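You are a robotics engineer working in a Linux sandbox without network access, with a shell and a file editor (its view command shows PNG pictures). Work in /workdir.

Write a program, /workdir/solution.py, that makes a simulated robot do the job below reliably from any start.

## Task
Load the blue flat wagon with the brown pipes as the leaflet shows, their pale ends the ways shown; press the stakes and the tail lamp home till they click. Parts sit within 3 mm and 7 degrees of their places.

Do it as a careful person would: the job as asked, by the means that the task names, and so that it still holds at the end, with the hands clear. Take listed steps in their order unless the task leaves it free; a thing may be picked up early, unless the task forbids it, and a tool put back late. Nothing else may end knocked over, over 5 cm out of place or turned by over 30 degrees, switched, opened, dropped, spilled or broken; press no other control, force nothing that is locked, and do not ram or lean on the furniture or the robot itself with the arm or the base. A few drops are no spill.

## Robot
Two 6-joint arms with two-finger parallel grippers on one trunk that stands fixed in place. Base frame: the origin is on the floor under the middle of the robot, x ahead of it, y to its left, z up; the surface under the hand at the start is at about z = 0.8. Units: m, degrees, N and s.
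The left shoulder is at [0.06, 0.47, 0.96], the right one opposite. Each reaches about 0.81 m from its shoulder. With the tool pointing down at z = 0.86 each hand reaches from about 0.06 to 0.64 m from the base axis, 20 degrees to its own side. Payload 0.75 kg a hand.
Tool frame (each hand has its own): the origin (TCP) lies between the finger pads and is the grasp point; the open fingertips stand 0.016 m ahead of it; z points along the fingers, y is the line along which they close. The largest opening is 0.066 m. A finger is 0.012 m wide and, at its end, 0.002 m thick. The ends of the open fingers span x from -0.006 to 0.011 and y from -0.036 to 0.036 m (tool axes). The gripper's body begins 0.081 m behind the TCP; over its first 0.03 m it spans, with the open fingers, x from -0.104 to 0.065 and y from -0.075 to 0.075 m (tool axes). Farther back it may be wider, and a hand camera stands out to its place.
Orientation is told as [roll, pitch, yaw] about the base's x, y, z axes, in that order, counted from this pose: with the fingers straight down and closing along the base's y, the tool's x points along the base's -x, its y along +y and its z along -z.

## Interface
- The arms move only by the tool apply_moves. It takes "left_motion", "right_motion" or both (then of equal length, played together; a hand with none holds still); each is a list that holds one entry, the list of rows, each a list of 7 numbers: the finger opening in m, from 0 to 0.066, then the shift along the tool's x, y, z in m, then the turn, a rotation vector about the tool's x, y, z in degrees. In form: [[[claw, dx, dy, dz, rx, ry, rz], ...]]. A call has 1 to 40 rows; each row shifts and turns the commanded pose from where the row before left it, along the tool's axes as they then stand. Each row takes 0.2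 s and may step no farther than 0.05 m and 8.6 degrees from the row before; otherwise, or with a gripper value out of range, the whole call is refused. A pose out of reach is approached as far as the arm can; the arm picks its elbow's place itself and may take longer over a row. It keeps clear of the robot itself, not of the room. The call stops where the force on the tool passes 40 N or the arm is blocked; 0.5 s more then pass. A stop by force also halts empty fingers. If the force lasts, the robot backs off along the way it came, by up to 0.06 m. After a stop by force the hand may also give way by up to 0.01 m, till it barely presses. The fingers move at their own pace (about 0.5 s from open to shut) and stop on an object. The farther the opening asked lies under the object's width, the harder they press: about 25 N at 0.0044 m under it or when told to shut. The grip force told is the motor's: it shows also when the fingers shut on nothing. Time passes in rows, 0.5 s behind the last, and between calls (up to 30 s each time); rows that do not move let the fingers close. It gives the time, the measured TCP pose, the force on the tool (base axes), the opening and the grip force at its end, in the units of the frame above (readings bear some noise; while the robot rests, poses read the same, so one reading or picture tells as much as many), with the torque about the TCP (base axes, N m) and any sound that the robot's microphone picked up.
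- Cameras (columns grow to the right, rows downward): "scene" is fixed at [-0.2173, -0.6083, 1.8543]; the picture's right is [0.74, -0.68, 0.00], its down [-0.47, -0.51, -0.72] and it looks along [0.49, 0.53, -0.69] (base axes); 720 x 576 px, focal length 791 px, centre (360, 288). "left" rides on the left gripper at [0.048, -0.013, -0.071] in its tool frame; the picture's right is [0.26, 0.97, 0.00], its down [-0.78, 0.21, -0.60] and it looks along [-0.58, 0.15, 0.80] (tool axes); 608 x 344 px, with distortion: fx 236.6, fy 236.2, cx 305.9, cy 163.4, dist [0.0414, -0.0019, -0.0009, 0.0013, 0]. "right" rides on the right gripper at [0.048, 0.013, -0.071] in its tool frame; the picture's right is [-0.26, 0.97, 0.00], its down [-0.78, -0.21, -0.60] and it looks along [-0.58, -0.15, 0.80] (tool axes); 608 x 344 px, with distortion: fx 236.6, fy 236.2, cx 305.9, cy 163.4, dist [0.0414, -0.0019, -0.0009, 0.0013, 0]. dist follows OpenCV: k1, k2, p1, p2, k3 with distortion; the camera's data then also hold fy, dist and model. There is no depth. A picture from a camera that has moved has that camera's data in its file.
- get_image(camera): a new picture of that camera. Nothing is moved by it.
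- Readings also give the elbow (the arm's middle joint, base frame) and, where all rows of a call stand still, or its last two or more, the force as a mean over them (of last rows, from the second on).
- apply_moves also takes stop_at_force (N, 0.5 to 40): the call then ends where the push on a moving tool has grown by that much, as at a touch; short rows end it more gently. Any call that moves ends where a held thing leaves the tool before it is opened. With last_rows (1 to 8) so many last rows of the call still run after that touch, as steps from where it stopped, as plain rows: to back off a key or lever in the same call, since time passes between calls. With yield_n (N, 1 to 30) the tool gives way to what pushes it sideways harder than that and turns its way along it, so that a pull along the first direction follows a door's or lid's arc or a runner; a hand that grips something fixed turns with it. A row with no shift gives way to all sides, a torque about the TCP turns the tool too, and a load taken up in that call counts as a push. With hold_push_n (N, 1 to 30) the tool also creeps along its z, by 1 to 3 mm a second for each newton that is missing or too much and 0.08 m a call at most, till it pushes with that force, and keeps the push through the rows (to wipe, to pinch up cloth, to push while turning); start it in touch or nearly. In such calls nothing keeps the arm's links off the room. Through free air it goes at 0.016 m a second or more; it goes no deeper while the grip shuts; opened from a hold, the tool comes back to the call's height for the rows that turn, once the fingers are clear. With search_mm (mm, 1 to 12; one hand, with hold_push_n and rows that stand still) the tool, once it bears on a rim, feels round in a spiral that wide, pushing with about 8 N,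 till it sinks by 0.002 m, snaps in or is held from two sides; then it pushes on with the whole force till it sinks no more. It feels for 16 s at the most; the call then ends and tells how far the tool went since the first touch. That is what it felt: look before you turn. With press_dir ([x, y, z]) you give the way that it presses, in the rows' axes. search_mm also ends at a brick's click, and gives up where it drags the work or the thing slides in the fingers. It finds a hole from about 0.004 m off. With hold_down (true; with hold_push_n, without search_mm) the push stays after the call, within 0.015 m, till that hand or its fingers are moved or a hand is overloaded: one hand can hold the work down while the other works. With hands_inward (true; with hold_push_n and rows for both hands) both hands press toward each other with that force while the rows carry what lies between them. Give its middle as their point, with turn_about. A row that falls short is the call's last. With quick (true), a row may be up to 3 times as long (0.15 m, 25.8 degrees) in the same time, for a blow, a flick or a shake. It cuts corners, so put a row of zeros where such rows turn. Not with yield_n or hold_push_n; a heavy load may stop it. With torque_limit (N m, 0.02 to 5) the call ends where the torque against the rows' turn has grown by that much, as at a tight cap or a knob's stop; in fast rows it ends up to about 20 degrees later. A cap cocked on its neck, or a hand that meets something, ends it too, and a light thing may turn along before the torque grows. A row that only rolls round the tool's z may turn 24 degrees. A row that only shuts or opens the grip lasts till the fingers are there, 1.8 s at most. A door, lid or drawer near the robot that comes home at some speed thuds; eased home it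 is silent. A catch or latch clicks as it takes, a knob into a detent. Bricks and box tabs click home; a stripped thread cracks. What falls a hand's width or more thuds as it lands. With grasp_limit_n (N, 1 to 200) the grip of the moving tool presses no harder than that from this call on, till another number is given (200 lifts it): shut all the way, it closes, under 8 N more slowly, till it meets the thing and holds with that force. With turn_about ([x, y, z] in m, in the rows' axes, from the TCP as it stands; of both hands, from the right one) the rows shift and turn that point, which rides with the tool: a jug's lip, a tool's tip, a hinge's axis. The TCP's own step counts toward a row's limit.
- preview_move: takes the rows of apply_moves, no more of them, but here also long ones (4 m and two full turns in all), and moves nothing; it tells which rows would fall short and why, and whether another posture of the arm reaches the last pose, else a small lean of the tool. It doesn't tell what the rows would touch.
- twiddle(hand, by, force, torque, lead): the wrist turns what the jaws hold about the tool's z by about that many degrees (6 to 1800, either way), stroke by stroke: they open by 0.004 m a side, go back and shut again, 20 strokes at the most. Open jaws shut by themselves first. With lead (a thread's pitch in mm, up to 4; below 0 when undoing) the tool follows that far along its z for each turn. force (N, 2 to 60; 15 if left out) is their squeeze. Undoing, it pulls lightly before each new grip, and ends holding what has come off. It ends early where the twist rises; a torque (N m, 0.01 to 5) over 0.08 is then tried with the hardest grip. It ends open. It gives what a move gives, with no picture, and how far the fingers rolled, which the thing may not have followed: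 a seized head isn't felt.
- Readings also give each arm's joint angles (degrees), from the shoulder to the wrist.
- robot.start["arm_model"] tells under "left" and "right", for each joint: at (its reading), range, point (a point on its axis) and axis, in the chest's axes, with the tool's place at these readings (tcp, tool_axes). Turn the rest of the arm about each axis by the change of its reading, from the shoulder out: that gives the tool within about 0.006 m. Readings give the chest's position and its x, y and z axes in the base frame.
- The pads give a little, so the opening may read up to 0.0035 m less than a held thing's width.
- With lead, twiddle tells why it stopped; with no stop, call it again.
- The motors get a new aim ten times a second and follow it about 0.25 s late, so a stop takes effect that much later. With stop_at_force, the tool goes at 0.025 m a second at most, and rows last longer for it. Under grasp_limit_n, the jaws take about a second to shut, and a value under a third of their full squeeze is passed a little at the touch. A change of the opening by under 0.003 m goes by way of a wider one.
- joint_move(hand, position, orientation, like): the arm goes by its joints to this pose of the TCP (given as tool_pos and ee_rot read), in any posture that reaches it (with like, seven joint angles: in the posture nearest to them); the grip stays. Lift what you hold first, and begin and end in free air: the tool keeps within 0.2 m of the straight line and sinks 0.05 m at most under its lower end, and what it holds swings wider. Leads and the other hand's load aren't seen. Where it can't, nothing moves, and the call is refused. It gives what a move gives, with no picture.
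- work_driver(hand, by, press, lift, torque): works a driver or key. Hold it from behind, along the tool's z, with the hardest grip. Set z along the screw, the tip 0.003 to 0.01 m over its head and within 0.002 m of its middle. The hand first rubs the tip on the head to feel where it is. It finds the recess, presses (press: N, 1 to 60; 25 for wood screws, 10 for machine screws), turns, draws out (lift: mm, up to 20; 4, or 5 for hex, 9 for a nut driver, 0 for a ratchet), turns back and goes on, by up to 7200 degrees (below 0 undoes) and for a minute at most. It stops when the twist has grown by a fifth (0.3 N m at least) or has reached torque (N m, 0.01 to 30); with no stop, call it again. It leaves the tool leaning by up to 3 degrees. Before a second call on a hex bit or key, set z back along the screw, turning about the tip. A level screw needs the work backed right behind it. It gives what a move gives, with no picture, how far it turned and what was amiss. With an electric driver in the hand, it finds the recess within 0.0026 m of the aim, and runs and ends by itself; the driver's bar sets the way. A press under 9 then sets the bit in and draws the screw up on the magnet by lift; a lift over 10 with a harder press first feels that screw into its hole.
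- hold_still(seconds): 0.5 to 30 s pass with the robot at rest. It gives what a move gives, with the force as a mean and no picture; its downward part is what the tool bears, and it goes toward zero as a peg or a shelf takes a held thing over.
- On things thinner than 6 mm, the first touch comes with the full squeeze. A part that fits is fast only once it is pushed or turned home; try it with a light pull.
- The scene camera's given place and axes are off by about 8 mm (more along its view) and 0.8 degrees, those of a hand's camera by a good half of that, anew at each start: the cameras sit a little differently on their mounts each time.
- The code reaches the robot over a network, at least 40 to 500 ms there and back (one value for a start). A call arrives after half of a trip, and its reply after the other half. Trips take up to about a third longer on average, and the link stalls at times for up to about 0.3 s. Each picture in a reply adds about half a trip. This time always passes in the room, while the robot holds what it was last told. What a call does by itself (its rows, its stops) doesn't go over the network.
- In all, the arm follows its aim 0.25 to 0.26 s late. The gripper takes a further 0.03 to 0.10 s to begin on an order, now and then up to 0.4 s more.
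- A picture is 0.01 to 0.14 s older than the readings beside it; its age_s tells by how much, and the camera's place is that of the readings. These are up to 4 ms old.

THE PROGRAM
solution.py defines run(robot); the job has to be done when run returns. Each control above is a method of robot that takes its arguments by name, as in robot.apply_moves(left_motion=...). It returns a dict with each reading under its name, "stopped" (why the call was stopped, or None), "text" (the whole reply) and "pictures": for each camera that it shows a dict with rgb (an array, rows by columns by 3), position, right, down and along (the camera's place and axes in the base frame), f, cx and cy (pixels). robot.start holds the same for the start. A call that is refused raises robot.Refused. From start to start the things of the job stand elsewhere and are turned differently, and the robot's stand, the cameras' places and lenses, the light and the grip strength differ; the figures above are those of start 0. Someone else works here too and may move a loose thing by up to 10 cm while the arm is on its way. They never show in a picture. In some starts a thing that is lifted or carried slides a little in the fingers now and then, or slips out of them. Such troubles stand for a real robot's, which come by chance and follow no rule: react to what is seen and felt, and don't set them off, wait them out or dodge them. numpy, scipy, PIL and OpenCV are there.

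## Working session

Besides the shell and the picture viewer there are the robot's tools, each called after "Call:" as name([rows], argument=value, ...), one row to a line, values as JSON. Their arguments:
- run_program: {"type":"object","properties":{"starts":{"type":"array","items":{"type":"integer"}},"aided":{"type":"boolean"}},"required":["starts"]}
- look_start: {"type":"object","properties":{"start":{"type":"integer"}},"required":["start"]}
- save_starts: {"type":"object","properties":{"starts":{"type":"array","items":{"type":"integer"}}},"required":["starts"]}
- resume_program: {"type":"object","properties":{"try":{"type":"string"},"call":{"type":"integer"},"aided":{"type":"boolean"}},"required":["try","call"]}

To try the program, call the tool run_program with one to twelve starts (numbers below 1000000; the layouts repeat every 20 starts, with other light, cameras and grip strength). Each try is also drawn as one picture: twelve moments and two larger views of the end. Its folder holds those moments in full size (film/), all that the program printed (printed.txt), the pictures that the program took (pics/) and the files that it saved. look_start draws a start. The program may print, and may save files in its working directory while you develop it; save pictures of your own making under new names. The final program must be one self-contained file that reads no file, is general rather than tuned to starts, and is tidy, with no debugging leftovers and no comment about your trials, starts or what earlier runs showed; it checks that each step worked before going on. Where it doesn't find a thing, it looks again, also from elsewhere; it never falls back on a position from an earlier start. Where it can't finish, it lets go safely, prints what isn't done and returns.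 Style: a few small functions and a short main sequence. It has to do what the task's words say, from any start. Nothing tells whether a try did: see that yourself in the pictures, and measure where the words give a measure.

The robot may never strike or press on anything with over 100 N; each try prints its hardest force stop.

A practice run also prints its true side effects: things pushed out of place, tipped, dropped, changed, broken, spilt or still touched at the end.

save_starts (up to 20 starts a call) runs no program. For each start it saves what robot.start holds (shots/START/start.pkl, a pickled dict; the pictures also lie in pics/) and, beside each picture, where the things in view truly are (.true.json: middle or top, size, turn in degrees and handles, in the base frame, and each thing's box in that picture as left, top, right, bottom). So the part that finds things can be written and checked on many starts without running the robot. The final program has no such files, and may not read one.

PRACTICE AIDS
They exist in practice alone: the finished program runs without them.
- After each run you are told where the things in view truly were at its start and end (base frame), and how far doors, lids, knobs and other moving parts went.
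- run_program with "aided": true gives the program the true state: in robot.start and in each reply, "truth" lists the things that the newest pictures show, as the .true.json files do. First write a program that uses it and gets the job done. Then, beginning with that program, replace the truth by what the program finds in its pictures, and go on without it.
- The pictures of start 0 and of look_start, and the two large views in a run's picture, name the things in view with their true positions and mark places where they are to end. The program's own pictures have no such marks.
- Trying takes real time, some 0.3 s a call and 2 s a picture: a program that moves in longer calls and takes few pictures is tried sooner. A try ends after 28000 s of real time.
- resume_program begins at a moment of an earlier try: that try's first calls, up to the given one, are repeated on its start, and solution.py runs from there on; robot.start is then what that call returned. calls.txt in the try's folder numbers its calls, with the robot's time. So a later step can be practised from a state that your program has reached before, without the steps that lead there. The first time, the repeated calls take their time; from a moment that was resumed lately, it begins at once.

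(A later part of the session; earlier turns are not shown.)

```bash
cd /workdir && ls src dev tools && wc -l src/* && cat build.sh && cat src/h_plan.py
```

```text
dev:
a1.py
a2.py
a3.py
a4.py
a5.py
a6.py
a7.py
base.py
d1.py
d2.py
d3.py
d4.py
d5.py
d6.py
d7.py
d8.py
e1.py
e2.py
e3.py
f1.py
f2.py
g1.py
g2.py
g3.py
g4.py
g5.py
k1.py
k2.py
k3.py
kin.py
l1.py
l2.py
l3.py
lay.py
lg.sh
lib.py
mv.py
ov.py
ov2.py
p1.py
p2.py
p3.py
p4.py
p5.py
p6.py
p7.py
p8.py
plot.py
poses.pkl
poses0.pkl
poses1.pkl
q1.py
s1.py
tr.py
tr2.py
trk0.py
tt.py
vis0.py

src:
a_geometry.py
b_vision.py
c_arm.py
d_scene.py
e_parts.py
f_motion.py
g_bench.py
h_plan.py
i_handle.py
j_main.py
x_dev.py
y_dig.py
y_peek.py
y_press.py

tools:
dv.py
ed.py
leaf.py
mont.py
sim.py
truth.py
  122 src/a_geometry.py
  169 src/b_vision.py
  256 src/c_arm.py
   80 src/d_scene.py
  231 src/e_parts.py
  163 src/f_motion.py
   73 src/g_bench.py
  188 src/h_plan.py
  247 src/i_handle.py
  121 src/j_main.py
   32 src/x_dev.py
    8 src/y_dig.py
   10 src/y_peek.py
   25 src/y_press.py
 1725 total
#!/bin/bash
# build.sh [experiment]: dev build; build.sh final: strips DBG lines
cd /workdir/src
if [ "$1" = final ]; then cat [a-w]_*.py | grep -v '# DBG$' > ../solution.py; else cat [a-w]_*.py x_dev.py $1 > ../solution.py; fi
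python -m py_compile ../solution.py && wc -l ../solution.py

# ---------------------------------------------------------------- choosing how to hold a part

OUT_OF_REACH, AWKWARD = 1e3, 12.0
JOINT_RESERVE = np.array([3, 4, 7, 3, 4, 4])
APPROACH = 32
CHANCE = np.random.default_rng(0)


def tip_hidden(arm, holds):
    """By how many degrees a stake's lower end is outside the part of the picture that the fingers leave clear."""
    x, _, z = (moved(holds, -36 * X[None])[:, 0] - arm.mount[:3, 3]).T
    return np.clip(abs(np.degrees(np.arctan2(-x, z)) - 13) - 7, 0, 12)


def mishap_costs(arm, holds):
    """Holds like those that have just failed are avoided."""
    return sum(0.5 + 1.5 * (norm(untwist(inv(hold) @ holds)) < 15) for hold in arm.failed_holds)


def hold_costs(arm, kind):
    """What speaks against each hold: the part off balance, hard to see or near the palm."""
    palm = arm.balls[arm.balls[:, 4] == 0]
    gap = (distance(moved(inv(kind.holds), palm[:, :3]), kind.solids, 60.0) - palm[:, 3]).min(1)
    pads = (inv(kind.holds) @ PADS)[:, :3, 3]
    costs = OUT_OF_REACH * (gap < 4) + 0.03 * abs(pads[:, 0]) + 0.3 * abs(pads[:, 2])
    if kind is STAKE:
        costs += 0.5 * tip_hidden(arm, kind.holds) + 4 * (arm.name == "right")
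    if kind is PIPE:
        costs += 3 * np.maximum(-kind.holds[:, 2, 0] * np.sign(kind.holds[:, 0, 0]) - 0.3, 0)
    return costs + mishap_costs(arm, kind.holds)


def tool_costs(arm, tools, openings, rise, solids, leeway=0.0, reserve=JOINT_RESERVE):
    """How awkward it is to have the tool at each pose, and on its way there and back."""
    tilt = np.degrees(np.arccos(np.clip(-tools[..., 2, 2], -1, 1)))
    costs, usable, crowding = np.square(tilt / 45), tilt < 70, np.zeros(tilt.shape)
    doubt = np.clip(np.r_[10 - arm.balls[:, 2], np.full(11, 200)] / 30, 0, 8)
    for stage, tool in enumerate([tools, shift(z=rise) @ tools, tools @ shift(z=-15), tools @ shift(z=-APPROACH)]):
        q = arm.solve(tool[usable], reserve)
        usable[usable] = reached = ~np.isnan(q[:, 0])
        q = q[reached]
        centres, radii = arm.body(q, np.broadcast_to(openings, tilt.shape)[usable])
        gaps = distance(centres, solids, 60.0) - radii - doubt
        strain = np.square(np.maximum(60 - q[:, 2], 0) / 15) + np.square(np.maximum(30 - q[:, 4], 0) / 12)
        costs[usable] += (strain + np.square(q[:, 3] / 70) + np.square(q[:, 5] / 150)) / 2 * (stage < 2)
        crowding[usable] = np.maximum(crowding[usable], np.exp(-np.minimum(gaps, 20) / 2).sum(1) / 2)
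        usable[usable] = gaps.min(1) > 0.3 - leeway
    return np.where(usable, costs + crowding, OUT_OF_REACH)


def reach_costs(arm, part, solids, holds, *slack):
    """For each hold, how awkward it is to have a part at its place, and its best pose there."""
    poses = part.pose @ part.kind.turns
    costs = tool_costs(arm, poses[:, None] @ inv(holds), part.opening(), part.rise(), solids, *slack)
    return costs.min(0), poses[costs.argmin(0)]


def reaches(arms, part, solids):
    return [reach_costs(arm, part, solids, part.kind.holds) for arm in arms]


@dataclass(eq=False)
class Move:
    """One arm takes a part, which it thinks of as being at `source`, and puts it at `target`."""
    cost: float
    arm: Arm
    part: Part
    hold: np.ndarray
    source: np.ndarray
    target: Part
    opening: float


def best_move(arms, part, picks, target, places):
    moves = []
    for arm, (pick, sources), (place, _) in zip(arms, picks, places):
        costs = pick + place + hold_costs(arm, part.kind)
        best = costs.argmin()
        moves.append(Move(costs[best], arm, part, part.kind.holds[best], sources[best], target, part.opening()))
    return min(moves, key=lambda move: move.cost)


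def layovers(kind, solids, count=8):
    """Free places where a part can be put down and taken up anew."""
    x, y, yaw = combinations(range(-170, -84, 14), [*range(-120, 71, 14), 420, 500], (0, 30, 60, 90, 120, 150))
    fitting = {STAKE: yaw < 0, PIPE: yaw == 90, SADDLE: yaw >= 0, LAMP: yaw == 0}[kind]
    poses = (shift(x, y) @ spin("z", yaw) @ kind.rests[kind is PIPE])[fitting]
    if kind is PIPE:
        poses = np.concatenate([shift(*np.transpose(CRADLES), 16) @ spin("z", 90), poses])
    centres = moved(poses, kind.balls[:, :3])
    gaps = (distance(centres, [solid for solid in solids if solid not in GROUND]) - kind.balls[:, 3]).min(1)
    free = (gaps > 10) & (centres[..., 0] - kind.balls[:, 3] > BOARD[0][0]).all(1)
    chosen = []
    for pose in poses[free][np.argsort(-np.minimum(gaps[free], 22), kind="stable")]:
        if all(norm((pose - other)[:3, 3]) + 60 * norm((pose - other)[:3, 0]) > 45 for other in chosen):
            chosen.append(pose)
    return [Part(kind, pose @ turn) for pose in chosen[:count] for turn in HALF_TURN[:1 + (kind is PIPE)]]


def pinches(part, settings):
    """Tool poses that meet a part askew, the opening that each needs, and how unsure its hold is."""
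    place, heading, roll, lean, depth = settings.T
    tools = (shift(*moved(part.pose, np.outer(place, X)).T) @ spin("z", heading) @ spin("x", roll)
             @ spin("y", 180 + lean) @ shift(-3.6, 0, -depth))
    x, y, z = np.moveaxis(moved(inv(tools) @ part.pose, part.kind.skin), -1, 0)
    low, high = finger_section(z)[:2]
    inside = np.minimum(np.minimum(x - low, high - x), 15 - z)
    sides = [(np.where(chosen, y, 20).min(1), np.where(chosen, y, -20).max(1))
             for chosen in (inside > -2, (inside > 2) & (z > -8), (inside > 4) & (z > -8))]
    width, gripped, well_gripped = np.diff(sides, axis=1)[:, 0]
    tools = tools @ shift(y=np.mean(sides[0], 0))
    tips = moved(tools, np.array([(3.6, 0, 16)]))[:, 0, 2] - 4.8 * abs(tools[:, 2, 0]) - (width / 2 + 4) * abs(tools[:, 2, 1])
    doubts = (np.square(tools[:, :3, 1] @ part.pose[:3, 0] / 0.35) + np.square(roll / 20) + np.square(width - gripped) / 6
              + np.square(np.maximum(part.kind.width - gripped, 0)) + np.clip(part.kind.width - well_gripped, 0, 4)
              + 3 * np.square(np.maximum(1.5 - tips, 0)))
    return tools, abs(width) + 5, doubts


def dig_out(bench, arm, part):
    """Moves into the open for a part that is hemmed in, found by trying pinches and varying the best."""
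    solids, spans = bench.solids(part), np.array([part.kind.skin[:, 0].max(), 180, 36, 60, 6])
    settings = (0, 0, 0, 0, 12) + spans * CHANCE.uniform(-1, 1, (400000, 5))
    settings = settings[~np.isnan(arm.solve(shift(*part.pose[:3, 3]) @ spin("z", settings[:, 1]) @ spin("x", settings[:, 2])
                                            @ spin("y", 180 + settings[:, 3]) @ shift(z=-30))[:, 0])][:6000]
    for spread in (6, 5, 4, 3, 2, 1.5, 1, 0):
        tools, openings, doubts = pinches(part, settings)
        costs = doubts + tool_costs(arm, tools, openings, part.rise(), solids, 9) + mishap_costs(arm, inv(tools) @ part.pose)
        best = np.argsort(costs)[:60]
        changes = spread * np.array([0.6, 1.5, 1, 1, 0.3]) * CHANCE.normal(size=(25, len(best), 5))
        settings = np.vstack([settings[best], *(settings[best] + changes)])
    holds, moves = inv(tools[best]) @ part.pose, []
    note("pinch", arm.name, costs[best[0]], doubts[best[0]], settings[0], openings[best[0]]) if len(best) else None  # DBG
    for spot in layovers(part.kind, solids + bench.clutter, 40) if len(best) else ():
        totals = costs[best] + reach_costs(arm, spot, solids, holds, 1.5)[0]
        choice = totals.argmin()
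        moves.append(Move(totals[choice], arm, part, holds[choice], part.pose, spot, openings[best][choice]))
    return moves


def least_effort(bench, part, solids):
    return min(costs.min() for costs, _ in reaches(bench.arms, part, solids))


def plan(bench, parts, home, coming=()):
    """The first move of the cheapest way to bring one of the parts home, by a layover if need be.

    `coming` are the parts that will be on the wagon by the time this one goes there.
    """
    arms, kind = bench.arms, home.kind
    extra = [solid for part in coming for solid in part.solids()]
    at_home = reaches(arms, home, bench.solids(parts[0] if len(parts) == 1 else None) + extra)
    moves = [best_move(arms, part, reaches(arms, part, bench.solids(part) + extra), home, at_home) for part in parts]
    best = min(moves, key=lambda move: move.cost)
    least = best.cost
    if least > AWKWARD:
        at_parts = [reaches(arms, part, bench.solids(part)) for part in parts]
        solids = bench.solids(parts[0] if len(parts) == 1 else None)
        spots = layovers(kind, solids + bench.clutter)
        if kind is PIPE and home.pose[0, 3] > 0 and not coming:
            spots.append(Part(kind, shift(x=-2 * home.pose[0, 3]) @ home.pose))
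        for spot in spots:
            at_spot = reaches(arms, spot, solids)
            second = best_move(arms, spot, reaches(arms, spot, solids + extra) if coming else at_spot, home, at_home)
            for part, at_part in zip(parts, at_parts):
                first = best_move(arms, part, at_part, spot, at_spot)
                if first.cost + second.cost + 3 < least:
                    least, best = first.cost + second.cost + 3, first
    if least > 2 * AWKWARD:
        for move in [move for part in parts for arm in arms for move in dig_out(bench, arm, part)]:
            if move.cost + AWKWARD / 2 < least:
                least, best = move.cost + AWKWARD / 2, move
    note("plan", kind.name, best.arm.name, least, best.target is home, (inv(best.hold) @ PADS)[:3, 3], best.source[:3, 3], best.target.pose[:3, 3], inv(best.hold)[:3, 1])  # DBG
    if least >= OUT_OF_REACH:
        raise Setback(f"no {kind.name} can be brought to its place")
    return best


def leaflet():
    """The parts at their places on the wagon, in the order of the leaflet's steps."""
    steps = [Part(STAKE, shift(x, y, STAKE_TOP - 40) @ UPRIGHT) for x, y in SOCKETS]
    for layer, pale_way in enumerate((-90, 90, -90)):
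        height = 67.6 + 26.6 * layer
        steps += [Part(PIPE, shift(x, 0, height) @ spin("z", pale_way)) for x in (19, -19)]
        if layer < 2:
            steps += [Part(SADDLE, shift(0, y, height + 16.5)) for y in (-42, 42)]
    return steps + [Part(LAMP, shift(*PIN, DECK + 13) @ UPRIGHT)]
```

```bash
cd /workdir && cat src/i_handle.py src/j_main.py
```

```text
# ---------------------------------------------------------------- taking and placing

IN_PADS = np.array([1, 0, 1, 0, 1, 0])


def glide(arm, *tools, step=4.0, touching=False):
    """Takes the tool through poses along straight lines."""
    legs = [straight(arm, start, end, step) for start, end in zip((arm.tool(), *tools), tools)]
    arm.follow(np.vstack(legs), touching)


def is_holding(arm, kind):
    return kind.width - 4.5 < arm.width < kind.width + 7 and arm.opening == 0


def watch(arm, part, tool, narrow, solids):
    """A picture of a part from near the place where the fingers go in."""
    travelling, view, options = arm.opening, copy.deepcopy(arm.last_view), []
    for opening, back, lift in itertools.product((WIDE_OPEN, narrow), (90, 60, 32), (0, 35, 80)):
        view.q, view.width = arm.solve(shift(z=lift) @ tool @ shift(z=-back)), opening
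        if not np.isnan(view.q[0]) and min(clearance(arm, view.q, solids + part.solids(), width)
                                           for width in (opening, travelling)) > 5:
            arm.locate(view)
            options.append((part.edges(view, solids, np.eye(4))[1] - 0.004 * (lift + abs(back - 80)), view.q, opening))
    if not options:
        return look_at(arm, part.pose[:3, 3], (150, 190, 230), solids + part.solids())
    _, q, opening = max(options, key=lambda option: option[0])
    travel(arm, q, solids + part.solids())
    arm.grip(opening)
    return arm.look()


def take(bench, move):
    """Looks at the part from close by and grips it."""
    arm, kind, solids = move.arm, move.part.kind, bench.solids(move.part)
    part = Part(kind, move.source)
    view = watch(arm, part, part.pose @ inv(move.hold), move.opening, solids)
    fit = fit_resting([view], part, (2.5, 2.5, 0.7, 0.7, 0.7, 2.5), solids)
    note("before", kind.name, (fit.pose - part.pose)[:3, 3], fit.share, fit.seen)  # DBG
    note("overlay", view.number, kind.name, fit.pose, None)  # DBG
    if fit.share < 0.4 and not part.is_on_wagon():
        bench.loose.remove(move.part)
        raise Setback(f"the {kind.name} is not where it was")
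    part.pose = move.part.pose = fit.pose
    if part.pose[:3, 0] @ move.source[:3, 0] < 0:
        raise Setback("the pipe lies the other way round")
    tool = part.pose @ inv(move.hold)
    arm.grip(move.opening)
    travel(arm, arm.solve(tool @ shift(z=-APPROACH)), solids + part.solids(), 8)
    bench.loose.remove(move.part)
    if not close_on(arm, tool) or not is_holding(arm, kind):
        release(arm, part)
        raise Setback(f"the fingers did not get the {kind.name}")
    offset = untwist(inv(arm.tool() @ PADS) @ part.pose @ inv(move.hold) @ PADS)
    arm.hold = PADS @ twist(offset * IN_PADS) @ inv(PADS) @ move.hold
    arm.load = Part(kind, arm.hold)


def close_on(arm, tool):
    """Brings the pads to their place and shuts them, unless something is in the way."""
    glide(arm, tool @ shift(z=-26), tool @ shift(z=-1.5))
    for attempt in range(4):
        left = norm(((arm.tool() - tool) @ PADS)[:3, 3])
        if left < 1.2:
            break
        if left > 5 and attempt:
            note("blocked", left, arm.force)  # DBG
            return False
        glide(arm, tool)
    arm.grip(0)
    note("gripped", arm.width, (arm.tool() @ PADS - tool @ PADS)[:3, 3], arm.force)  # DBG
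    return True


def release(arm, part):
    """Takes the pressure off, opens the fingers and backs away."""
    glide(arm, arm.tool(), touching=True)
    arm.grip(max(part.opening(), arm.width + 6))
    arm.load = None
    glide(arm, arm.tool() @ shift(z=-APPROACH))


def see_load(arm, view, solids):
    """Fits the load's pose in the fingers, allowing that it may have slid."""
    kind, tool = arm.load.kind, arm.tool(view.q)
    arm.locate(view, [arm.side])

    def fit_from(slide, spread):
        part = Part(kind, tool @ PADS @ twist(slide) @ inv(PADS) @ arm.hold)
        return fit_part([view], part, tool @ PADS, spread, solids)

    def merit(fit):
        return fit.support * (1 - 0.25 / max(fit.share, 1e-3))

    fit = fit_from(np.zeros(6), (1, 0.3, 1, 0.4, 1.5, 0.4))
    slid = max((fit_from((x, 0, z, 0, turn, 0), (3, 0.3, 3, 0.4, 6, 0.4))
                for x, z, turn in itertools.product((0, -6, 6), (0, -6, 6), (0, -10, 10))), key=merit)
    show = lambda f: untwist(inv(PADS) @ inv(tool) @ f.pose @ inv(arm.hold) @ PADS)[::2]  # DBG
    note("inhand", show(fit), fit.share, fit.seen, merit(fit), "slid", show(slid), slid.share, merit(slid))  # DBG
    if merit(slid) > merit(fit) + 5 and slid.share > 0.42:
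        fit, arm.hold = slid, inv(tool) @ slid.pose
    arm.load.pose = inv(tool) @ fit.pose
    arm.locate(view)
    return Part(kind, fit.pose)


def see_wagon(bench, view, solids):
    """Where the wagon seems to be in a picture that also shows further solids."""
    stakes = [other for other in bench.loaded if other.kind is STAKE]
    fit = fit_wagon(view, bench.solids() + solids, (1, 1, 1, 0.3, 0.3, 0.3), blurs=FINE, stakes=stakes)
    note("local", untwist(fit.pose), fit.support, fit.share)  # DBG
    return fit.pose


def sight(bench, arm, target):
    """Sees the load in the fingers; returns the pose that a target seems to have from here."""
    if not is_holding(arm, arm.load.kind):
        raise Setback(f"the {arm.load.kind.name} has slipped out of the fingers")
    view = arm.look()
    held = see_load(arm, view, bench.solids())
    wagon = see_wagon(bench, view, held.solids())
    note("overlay", view.number, held.kind.name, held.pose, wagon)  # DBG
    return wagon @ target.pose


def hover(bench, arm, target):
    """Brings the load over its place; returns that place, turned as suits the hand."""
    (cost,), (pose,) = reach_costs(arm, target, bench.solids(), arm.load.pose[None], 2.5, 0.4 * JOINT_RESERVE)
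    if cost >= OUT_OF_REACH:
        raise Setback(f"the {target.kind.name} does not sit right in the fingers")
    travel(arm, arm.solve(shift(z=target.rise()) @ pose @ inv(arm.load.pose)), bench.solids())
    return Part(target.kind, pose)


def miss(arm, goal):
    """How far the load is from a pose, with the height taken at its higher end."""
    ends = arm.load.kind.balls[[0, -1], :3]
    offsets = moved(arm.tool() @ arm.load.pose, ends) - moved(goal, ends)
    return np.r_[offsets[:, :2].mean(0), offsets[:, 2].max()]


def lower(arm, goal, *heights, step=2.0, touching=True):
    glide(arm, *[shift(z=height) @ goal @ inv(arm.load.pose) for height in heights], step=step, touching=touching)
    note("lower", heights, miss(arm, goal), arm.force)  # DBG
    return miss(arm, goal)


def feed_in(arm, aim, gate, seat):
    """Lowers the load past the height where it meets a hole or a pin, trying a little aside where it catches.

    `aim` sights the pose it is to get; `seat` takes it the rest of the way and tells whether it is home.
    """
    goal = aim()
    for attempt in range(14):
        lower(arm, goal, gate + 7, step=3, touching=False)
        x, y, yaw = CHANCE.normal(size=3) * np.clip(0.25 * (attempt - 1), 0, 0.9)
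        goal = aim()
        goal = shift(*goal[:3, 3] + (x, y, 0)) @ spin("z", 0.5 * yaw) @ shift(*-goal[:3, 3]) @ goal
        if lower(arm, goal, gate + 4, gate - 8, step=1.2)[2] < gate - 3.5 and seat(arm, goal):
            return goal
    raise Setback(f"the {arm.load.kind.name} does not go in")


def set_down(arm, goal):
    return lower(arm, goal, 3, -2)[2] < 4


def press_home(arm, goal):
    for height in (-1, -4, -7, -11):
        if not arm.has_clicked and miss(arm, goal)[2] < 7.5:
            lower(arm, goal, height)
    return arm.has_clicked


def slide(arm, length):
    """Moves a pipe along its grooves until the readings show that it has gone that far."""
    goal = aim = shift(y=length, z=0.7) @ arm.tool()
    for attempt in range(5):
        left = ((goal - arm.tool()) @ PADS)[1, 3]
        if abs(left) < 0.5:
            break
        aim = shift(y=np.clip(left, -1.5, 1.5) * (attempt > 0)) @ aim
        glide(arm, aim, step=1.5, touching=True)
        note("slide", length, ((goal - arm.tool()) @ PADS)[:3, 3], arm.force)  # DBG


def lay_pipe(bench, arm, target):
    lower(arm, sight(bench, arm, target), 20, step=3, touching=False)
    goal = sight(bench, arm, target)
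    if lower(arm, goal, 6)[2] < 9:
        lower(arm, goal, -0.5)
    if miss(arm, goal)[2] > 17:
        raise Setback("the pipe does not go in")
    slide(arm, -miss(arm, goal)[1])


def put(bench, arm, target):
    """Puts the load down and lets go of it."""
    target, arm.has_clicked = hover(bench, arm, target), False
    if not target.is_on_wagon():
        lower(arm, target.pose, 10, -0.5)
    elif target.kind is PIPE:
        lay_pipe(bench, arm, target)
    elif target.kind is SADDLE:
        feed_in(arm, lambda: sight(bench, arm, target), STAKE_TOP + 4 - target.pose[2, 3], set_down)
    else:
        feed_in(arm, lambda: sight(bench, arm, target), SOCKET_TOP - DECK - 0.5, press_home)
    release(arm, target)


def check_spot(bench, move):
    """Makes sure that nothing has come to lie where a part is to be put down on the board."""
    arm, spot = move.arm, move.target
    colours = ColourMap(look_at(arm, spot.pose[:3, 3], (190, 230), bench.solids()), arm.tint, bench.solids())
    points = moved(spot.pose, spot.kind.skin)
    names = ["brown", "yellow", "red"] + ["wood"] * int(distance(points, GROUND[1:]).min() > 5)
    points = points[distance(points, move.part.solids()) > 25]
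    covered = sum(evidence([colours], name, points) for name in names) > 0.5
    note("spot", covered.sum(), len(points))  # DBG
    if covered.sum() > 8:
        bench.clutter += spot.solids()
        bench.loose = [part for part in bench.loose if norm((part.pose - spot.pose)[:3, 3]) > 160]
        raise Setback(f"something lies where the {spot.kind.name} was to be put down")


def inspect(bench, arm, target):
    """A part as a steep picture shows it, or None if neither arm sees it at its place."""
    is_pipe = target.kind is PIPE
    point, lengths = moved(target.pose, 50 * is_pipe * X[None])[0], (150, 190)

    def effort(viewer):
        return steepest_viewpoint(viewer, point, lengths, bench.solids() + target.solids())[0] + 8 * (viewer is not arm)

    for viewer in sorted(bench.arms, key=effort):
        with contextlib.suppress(Setback):
            bench.make_room(viewer, target.solids())
            view = look_at(viewer, point, lengths, bench.solids() + target.solids())
            held = Part(STAKE, viewer.tool() @ viewer.load.pose).solids() if viewer.load else []
            wagon = see_wagon(bench, view, target.solids() + held)
            solids = [solid.at(wagon) for solid in bench.solids()] + held
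            fit = fit_resting([view], Part(target.kind, wagon @ target.pose), (2, 2.5, 1, 1, 1, 2), solids, range(-24, 25, 6))
            note("inspect", viewer.name, target.kind.name, (inv(wagon) @ fit.pose - target.pose)[:3, 3], (inv(wagon) @ fit.pose - target.pose)[:3, 0] * 57, fit.share, fit.seen)  # DBG
            note("overlay", view.number, target.kind.name, fit.pose, wagon)  # DBG
            if fit.share > 0.35 and fit.seen > 0.25:
                return Part(target.kind, inv(wagon) @ fit.pose)
    return None

# ---------------------------------------------------------------- the job

def is_in_line(part, home):
    """Whether a part lies at its place on the wagon, or only too far along it."""
    offset = abs(part.pose - home.pose)
    return home.is_on_wagon() and offset[0, 3] < 4 and offset[2, 3] < 6 and offset[:3, 0].max() < 0.12


def carry(bench, move):
    """Makes a move; after a mishap the hand is freed first."""
    arm = move.arm
    bench.make_room(arm)
    if not move.target.is_on_wagon():
        check_spot(bench, move)
    try:
        take(bench, move)
        if move.part.kind is PIPE and is_in_line(move.part, move.target):
            slide(arm, (move.target.pose - move.part.pose)[1, 3])
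            release(arm, move.target)
        else:
            glide(arm, shift(z=move.part.rise()) @ arm.tool(), step=6)
            note("lifted", arm.width, arm.force)  # DBG
            put(bench, arm, move.target)
        arm.failed_holds.clear()
    except Setback:
        free_hand(bench, move)
        raise


def free_hand(bench, move):
    """Puts back what the hand still holds and takes the hand up out of the way."""
    arm, kind = move.arm, move.part.kind
    arm.failed_holds.append(move.hold)
    if arm.load and is_holding(arm, kind):
        glide(arm, shift(z=max(STAKE_TOP + 18 - (arm.tool() @ arm.load.pose)[2, 3], 0)) @ arm.tool())
        for place in [move.part] + layovers(kind, bench.solids() + bench.clutter):
            with contextlib.suppress(Setback):
                put(bench, arm, place)
                break
    if arm.opening == 0:
        release(arm, move.part)


def hemmed_in(bench, steps):
    """The loose parts that would be hard to take once the wagon is loaded."""
    load = [solid for step in steps for solid in step.solids()]
    return [part for part in bench.loose if part.kind is not STAKE
            and least_effort(bench, part, bench.solids(part) + load) > AWKWARD / 2]


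def clear_away(bench, steps):
    """Moves parts that the load would hem in into the open."""
    waiting = hemmed_in(bench, steps)
    for _ in range(10):
        if not waiting:
            break
        part, others = waiting.pop(0), list(bench.loose)
        last = max(index for index, step in enumerate(steps) if step.kind is part.kind)
        try:
            move = plan(bench, [part], steps[last], steps[:last])
            if move.target is not steps[last]:
                carry(bench, move)
                bench.loose += filter(None, [inspect(bench, move.arm, move.target)])
        except Setback as setback:
            report(setback)
        bench.find_missing(part.pose[:3, 3])
        waiting += [part for part in hemmed_in(bench, steps) if part not in others]


def outcome(bench, move, tolerance):
    """The part as it lies after a move; stakes and lamp have shown by their click that they are home."""
    target = move.target
    if target.is_on_wagon() and target.kind in (STAKE, LAMP):
        return target
    part = inspect(bench, move.arm, target)
    if not part:
        bench.find_missing(target.pose[:3, 3])
        return target if target.is_on_wagon() and bench.missing(target.kind) else None
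    if is_in_line(part, target):
        offset = (part.pose - target.pose)[1, 3]
        return target if abs(offset) < tolerance or target.kind is SADDLE else Part(PIPE, shift(y=offset) @ target.pose)
    return part


def bring_home(bench, home):
    """Brings a part to its place on the wagon, however many moves that takes."""
    for attempt in range(10):
        if not any(part.kind is home.kind for part in bench.loose):
            bench.find_missing(home.pose[:3, 3])
        parts = [part for part in bench.loose if part.kind is home.kind]
        if not parts:
            raise Setback(f"no {home.kind.name} is to be found")
        move = plan(bench, [part for part in parts if part.is_on_wagon()][:1] or parts, home)
        try:
            carry(bench, move)
        except Setback as setback:
            report(setback)
            bench.find_missing(move.source[:3, 3])
            continue
        part = outcome(bench, move, min(1.4 + 0.2 * attempt, 2.6))
        if part is home:
            return bench.loaded.append(home)
        bench.loose += filter(None, [part])
    raise Setback(f"a {home.kind.name} could not be put in place")


def run(robot):
    robot = Spy(robot)  # DBG
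    bench, steps = Bench(robot), leaflet()
    try:
        bench.get_bearings()
        clear_away(bench, steps)
        for home in steps:
            bring_home(bench, home)
    except (Setback, robot.Refused) as problem:
        left_over = ", ".join(step.kind.name for step in steps if step not in bench.loaded)
        print(f"Not finished: {problem}. Still to go on the wagon: {left_over}.")
    with contextlib.suppress(Setback, robot.Refused):
        bench.make_room()
    print(round(robot.t), robot.n, round(time.process_time()))  # DBG
```

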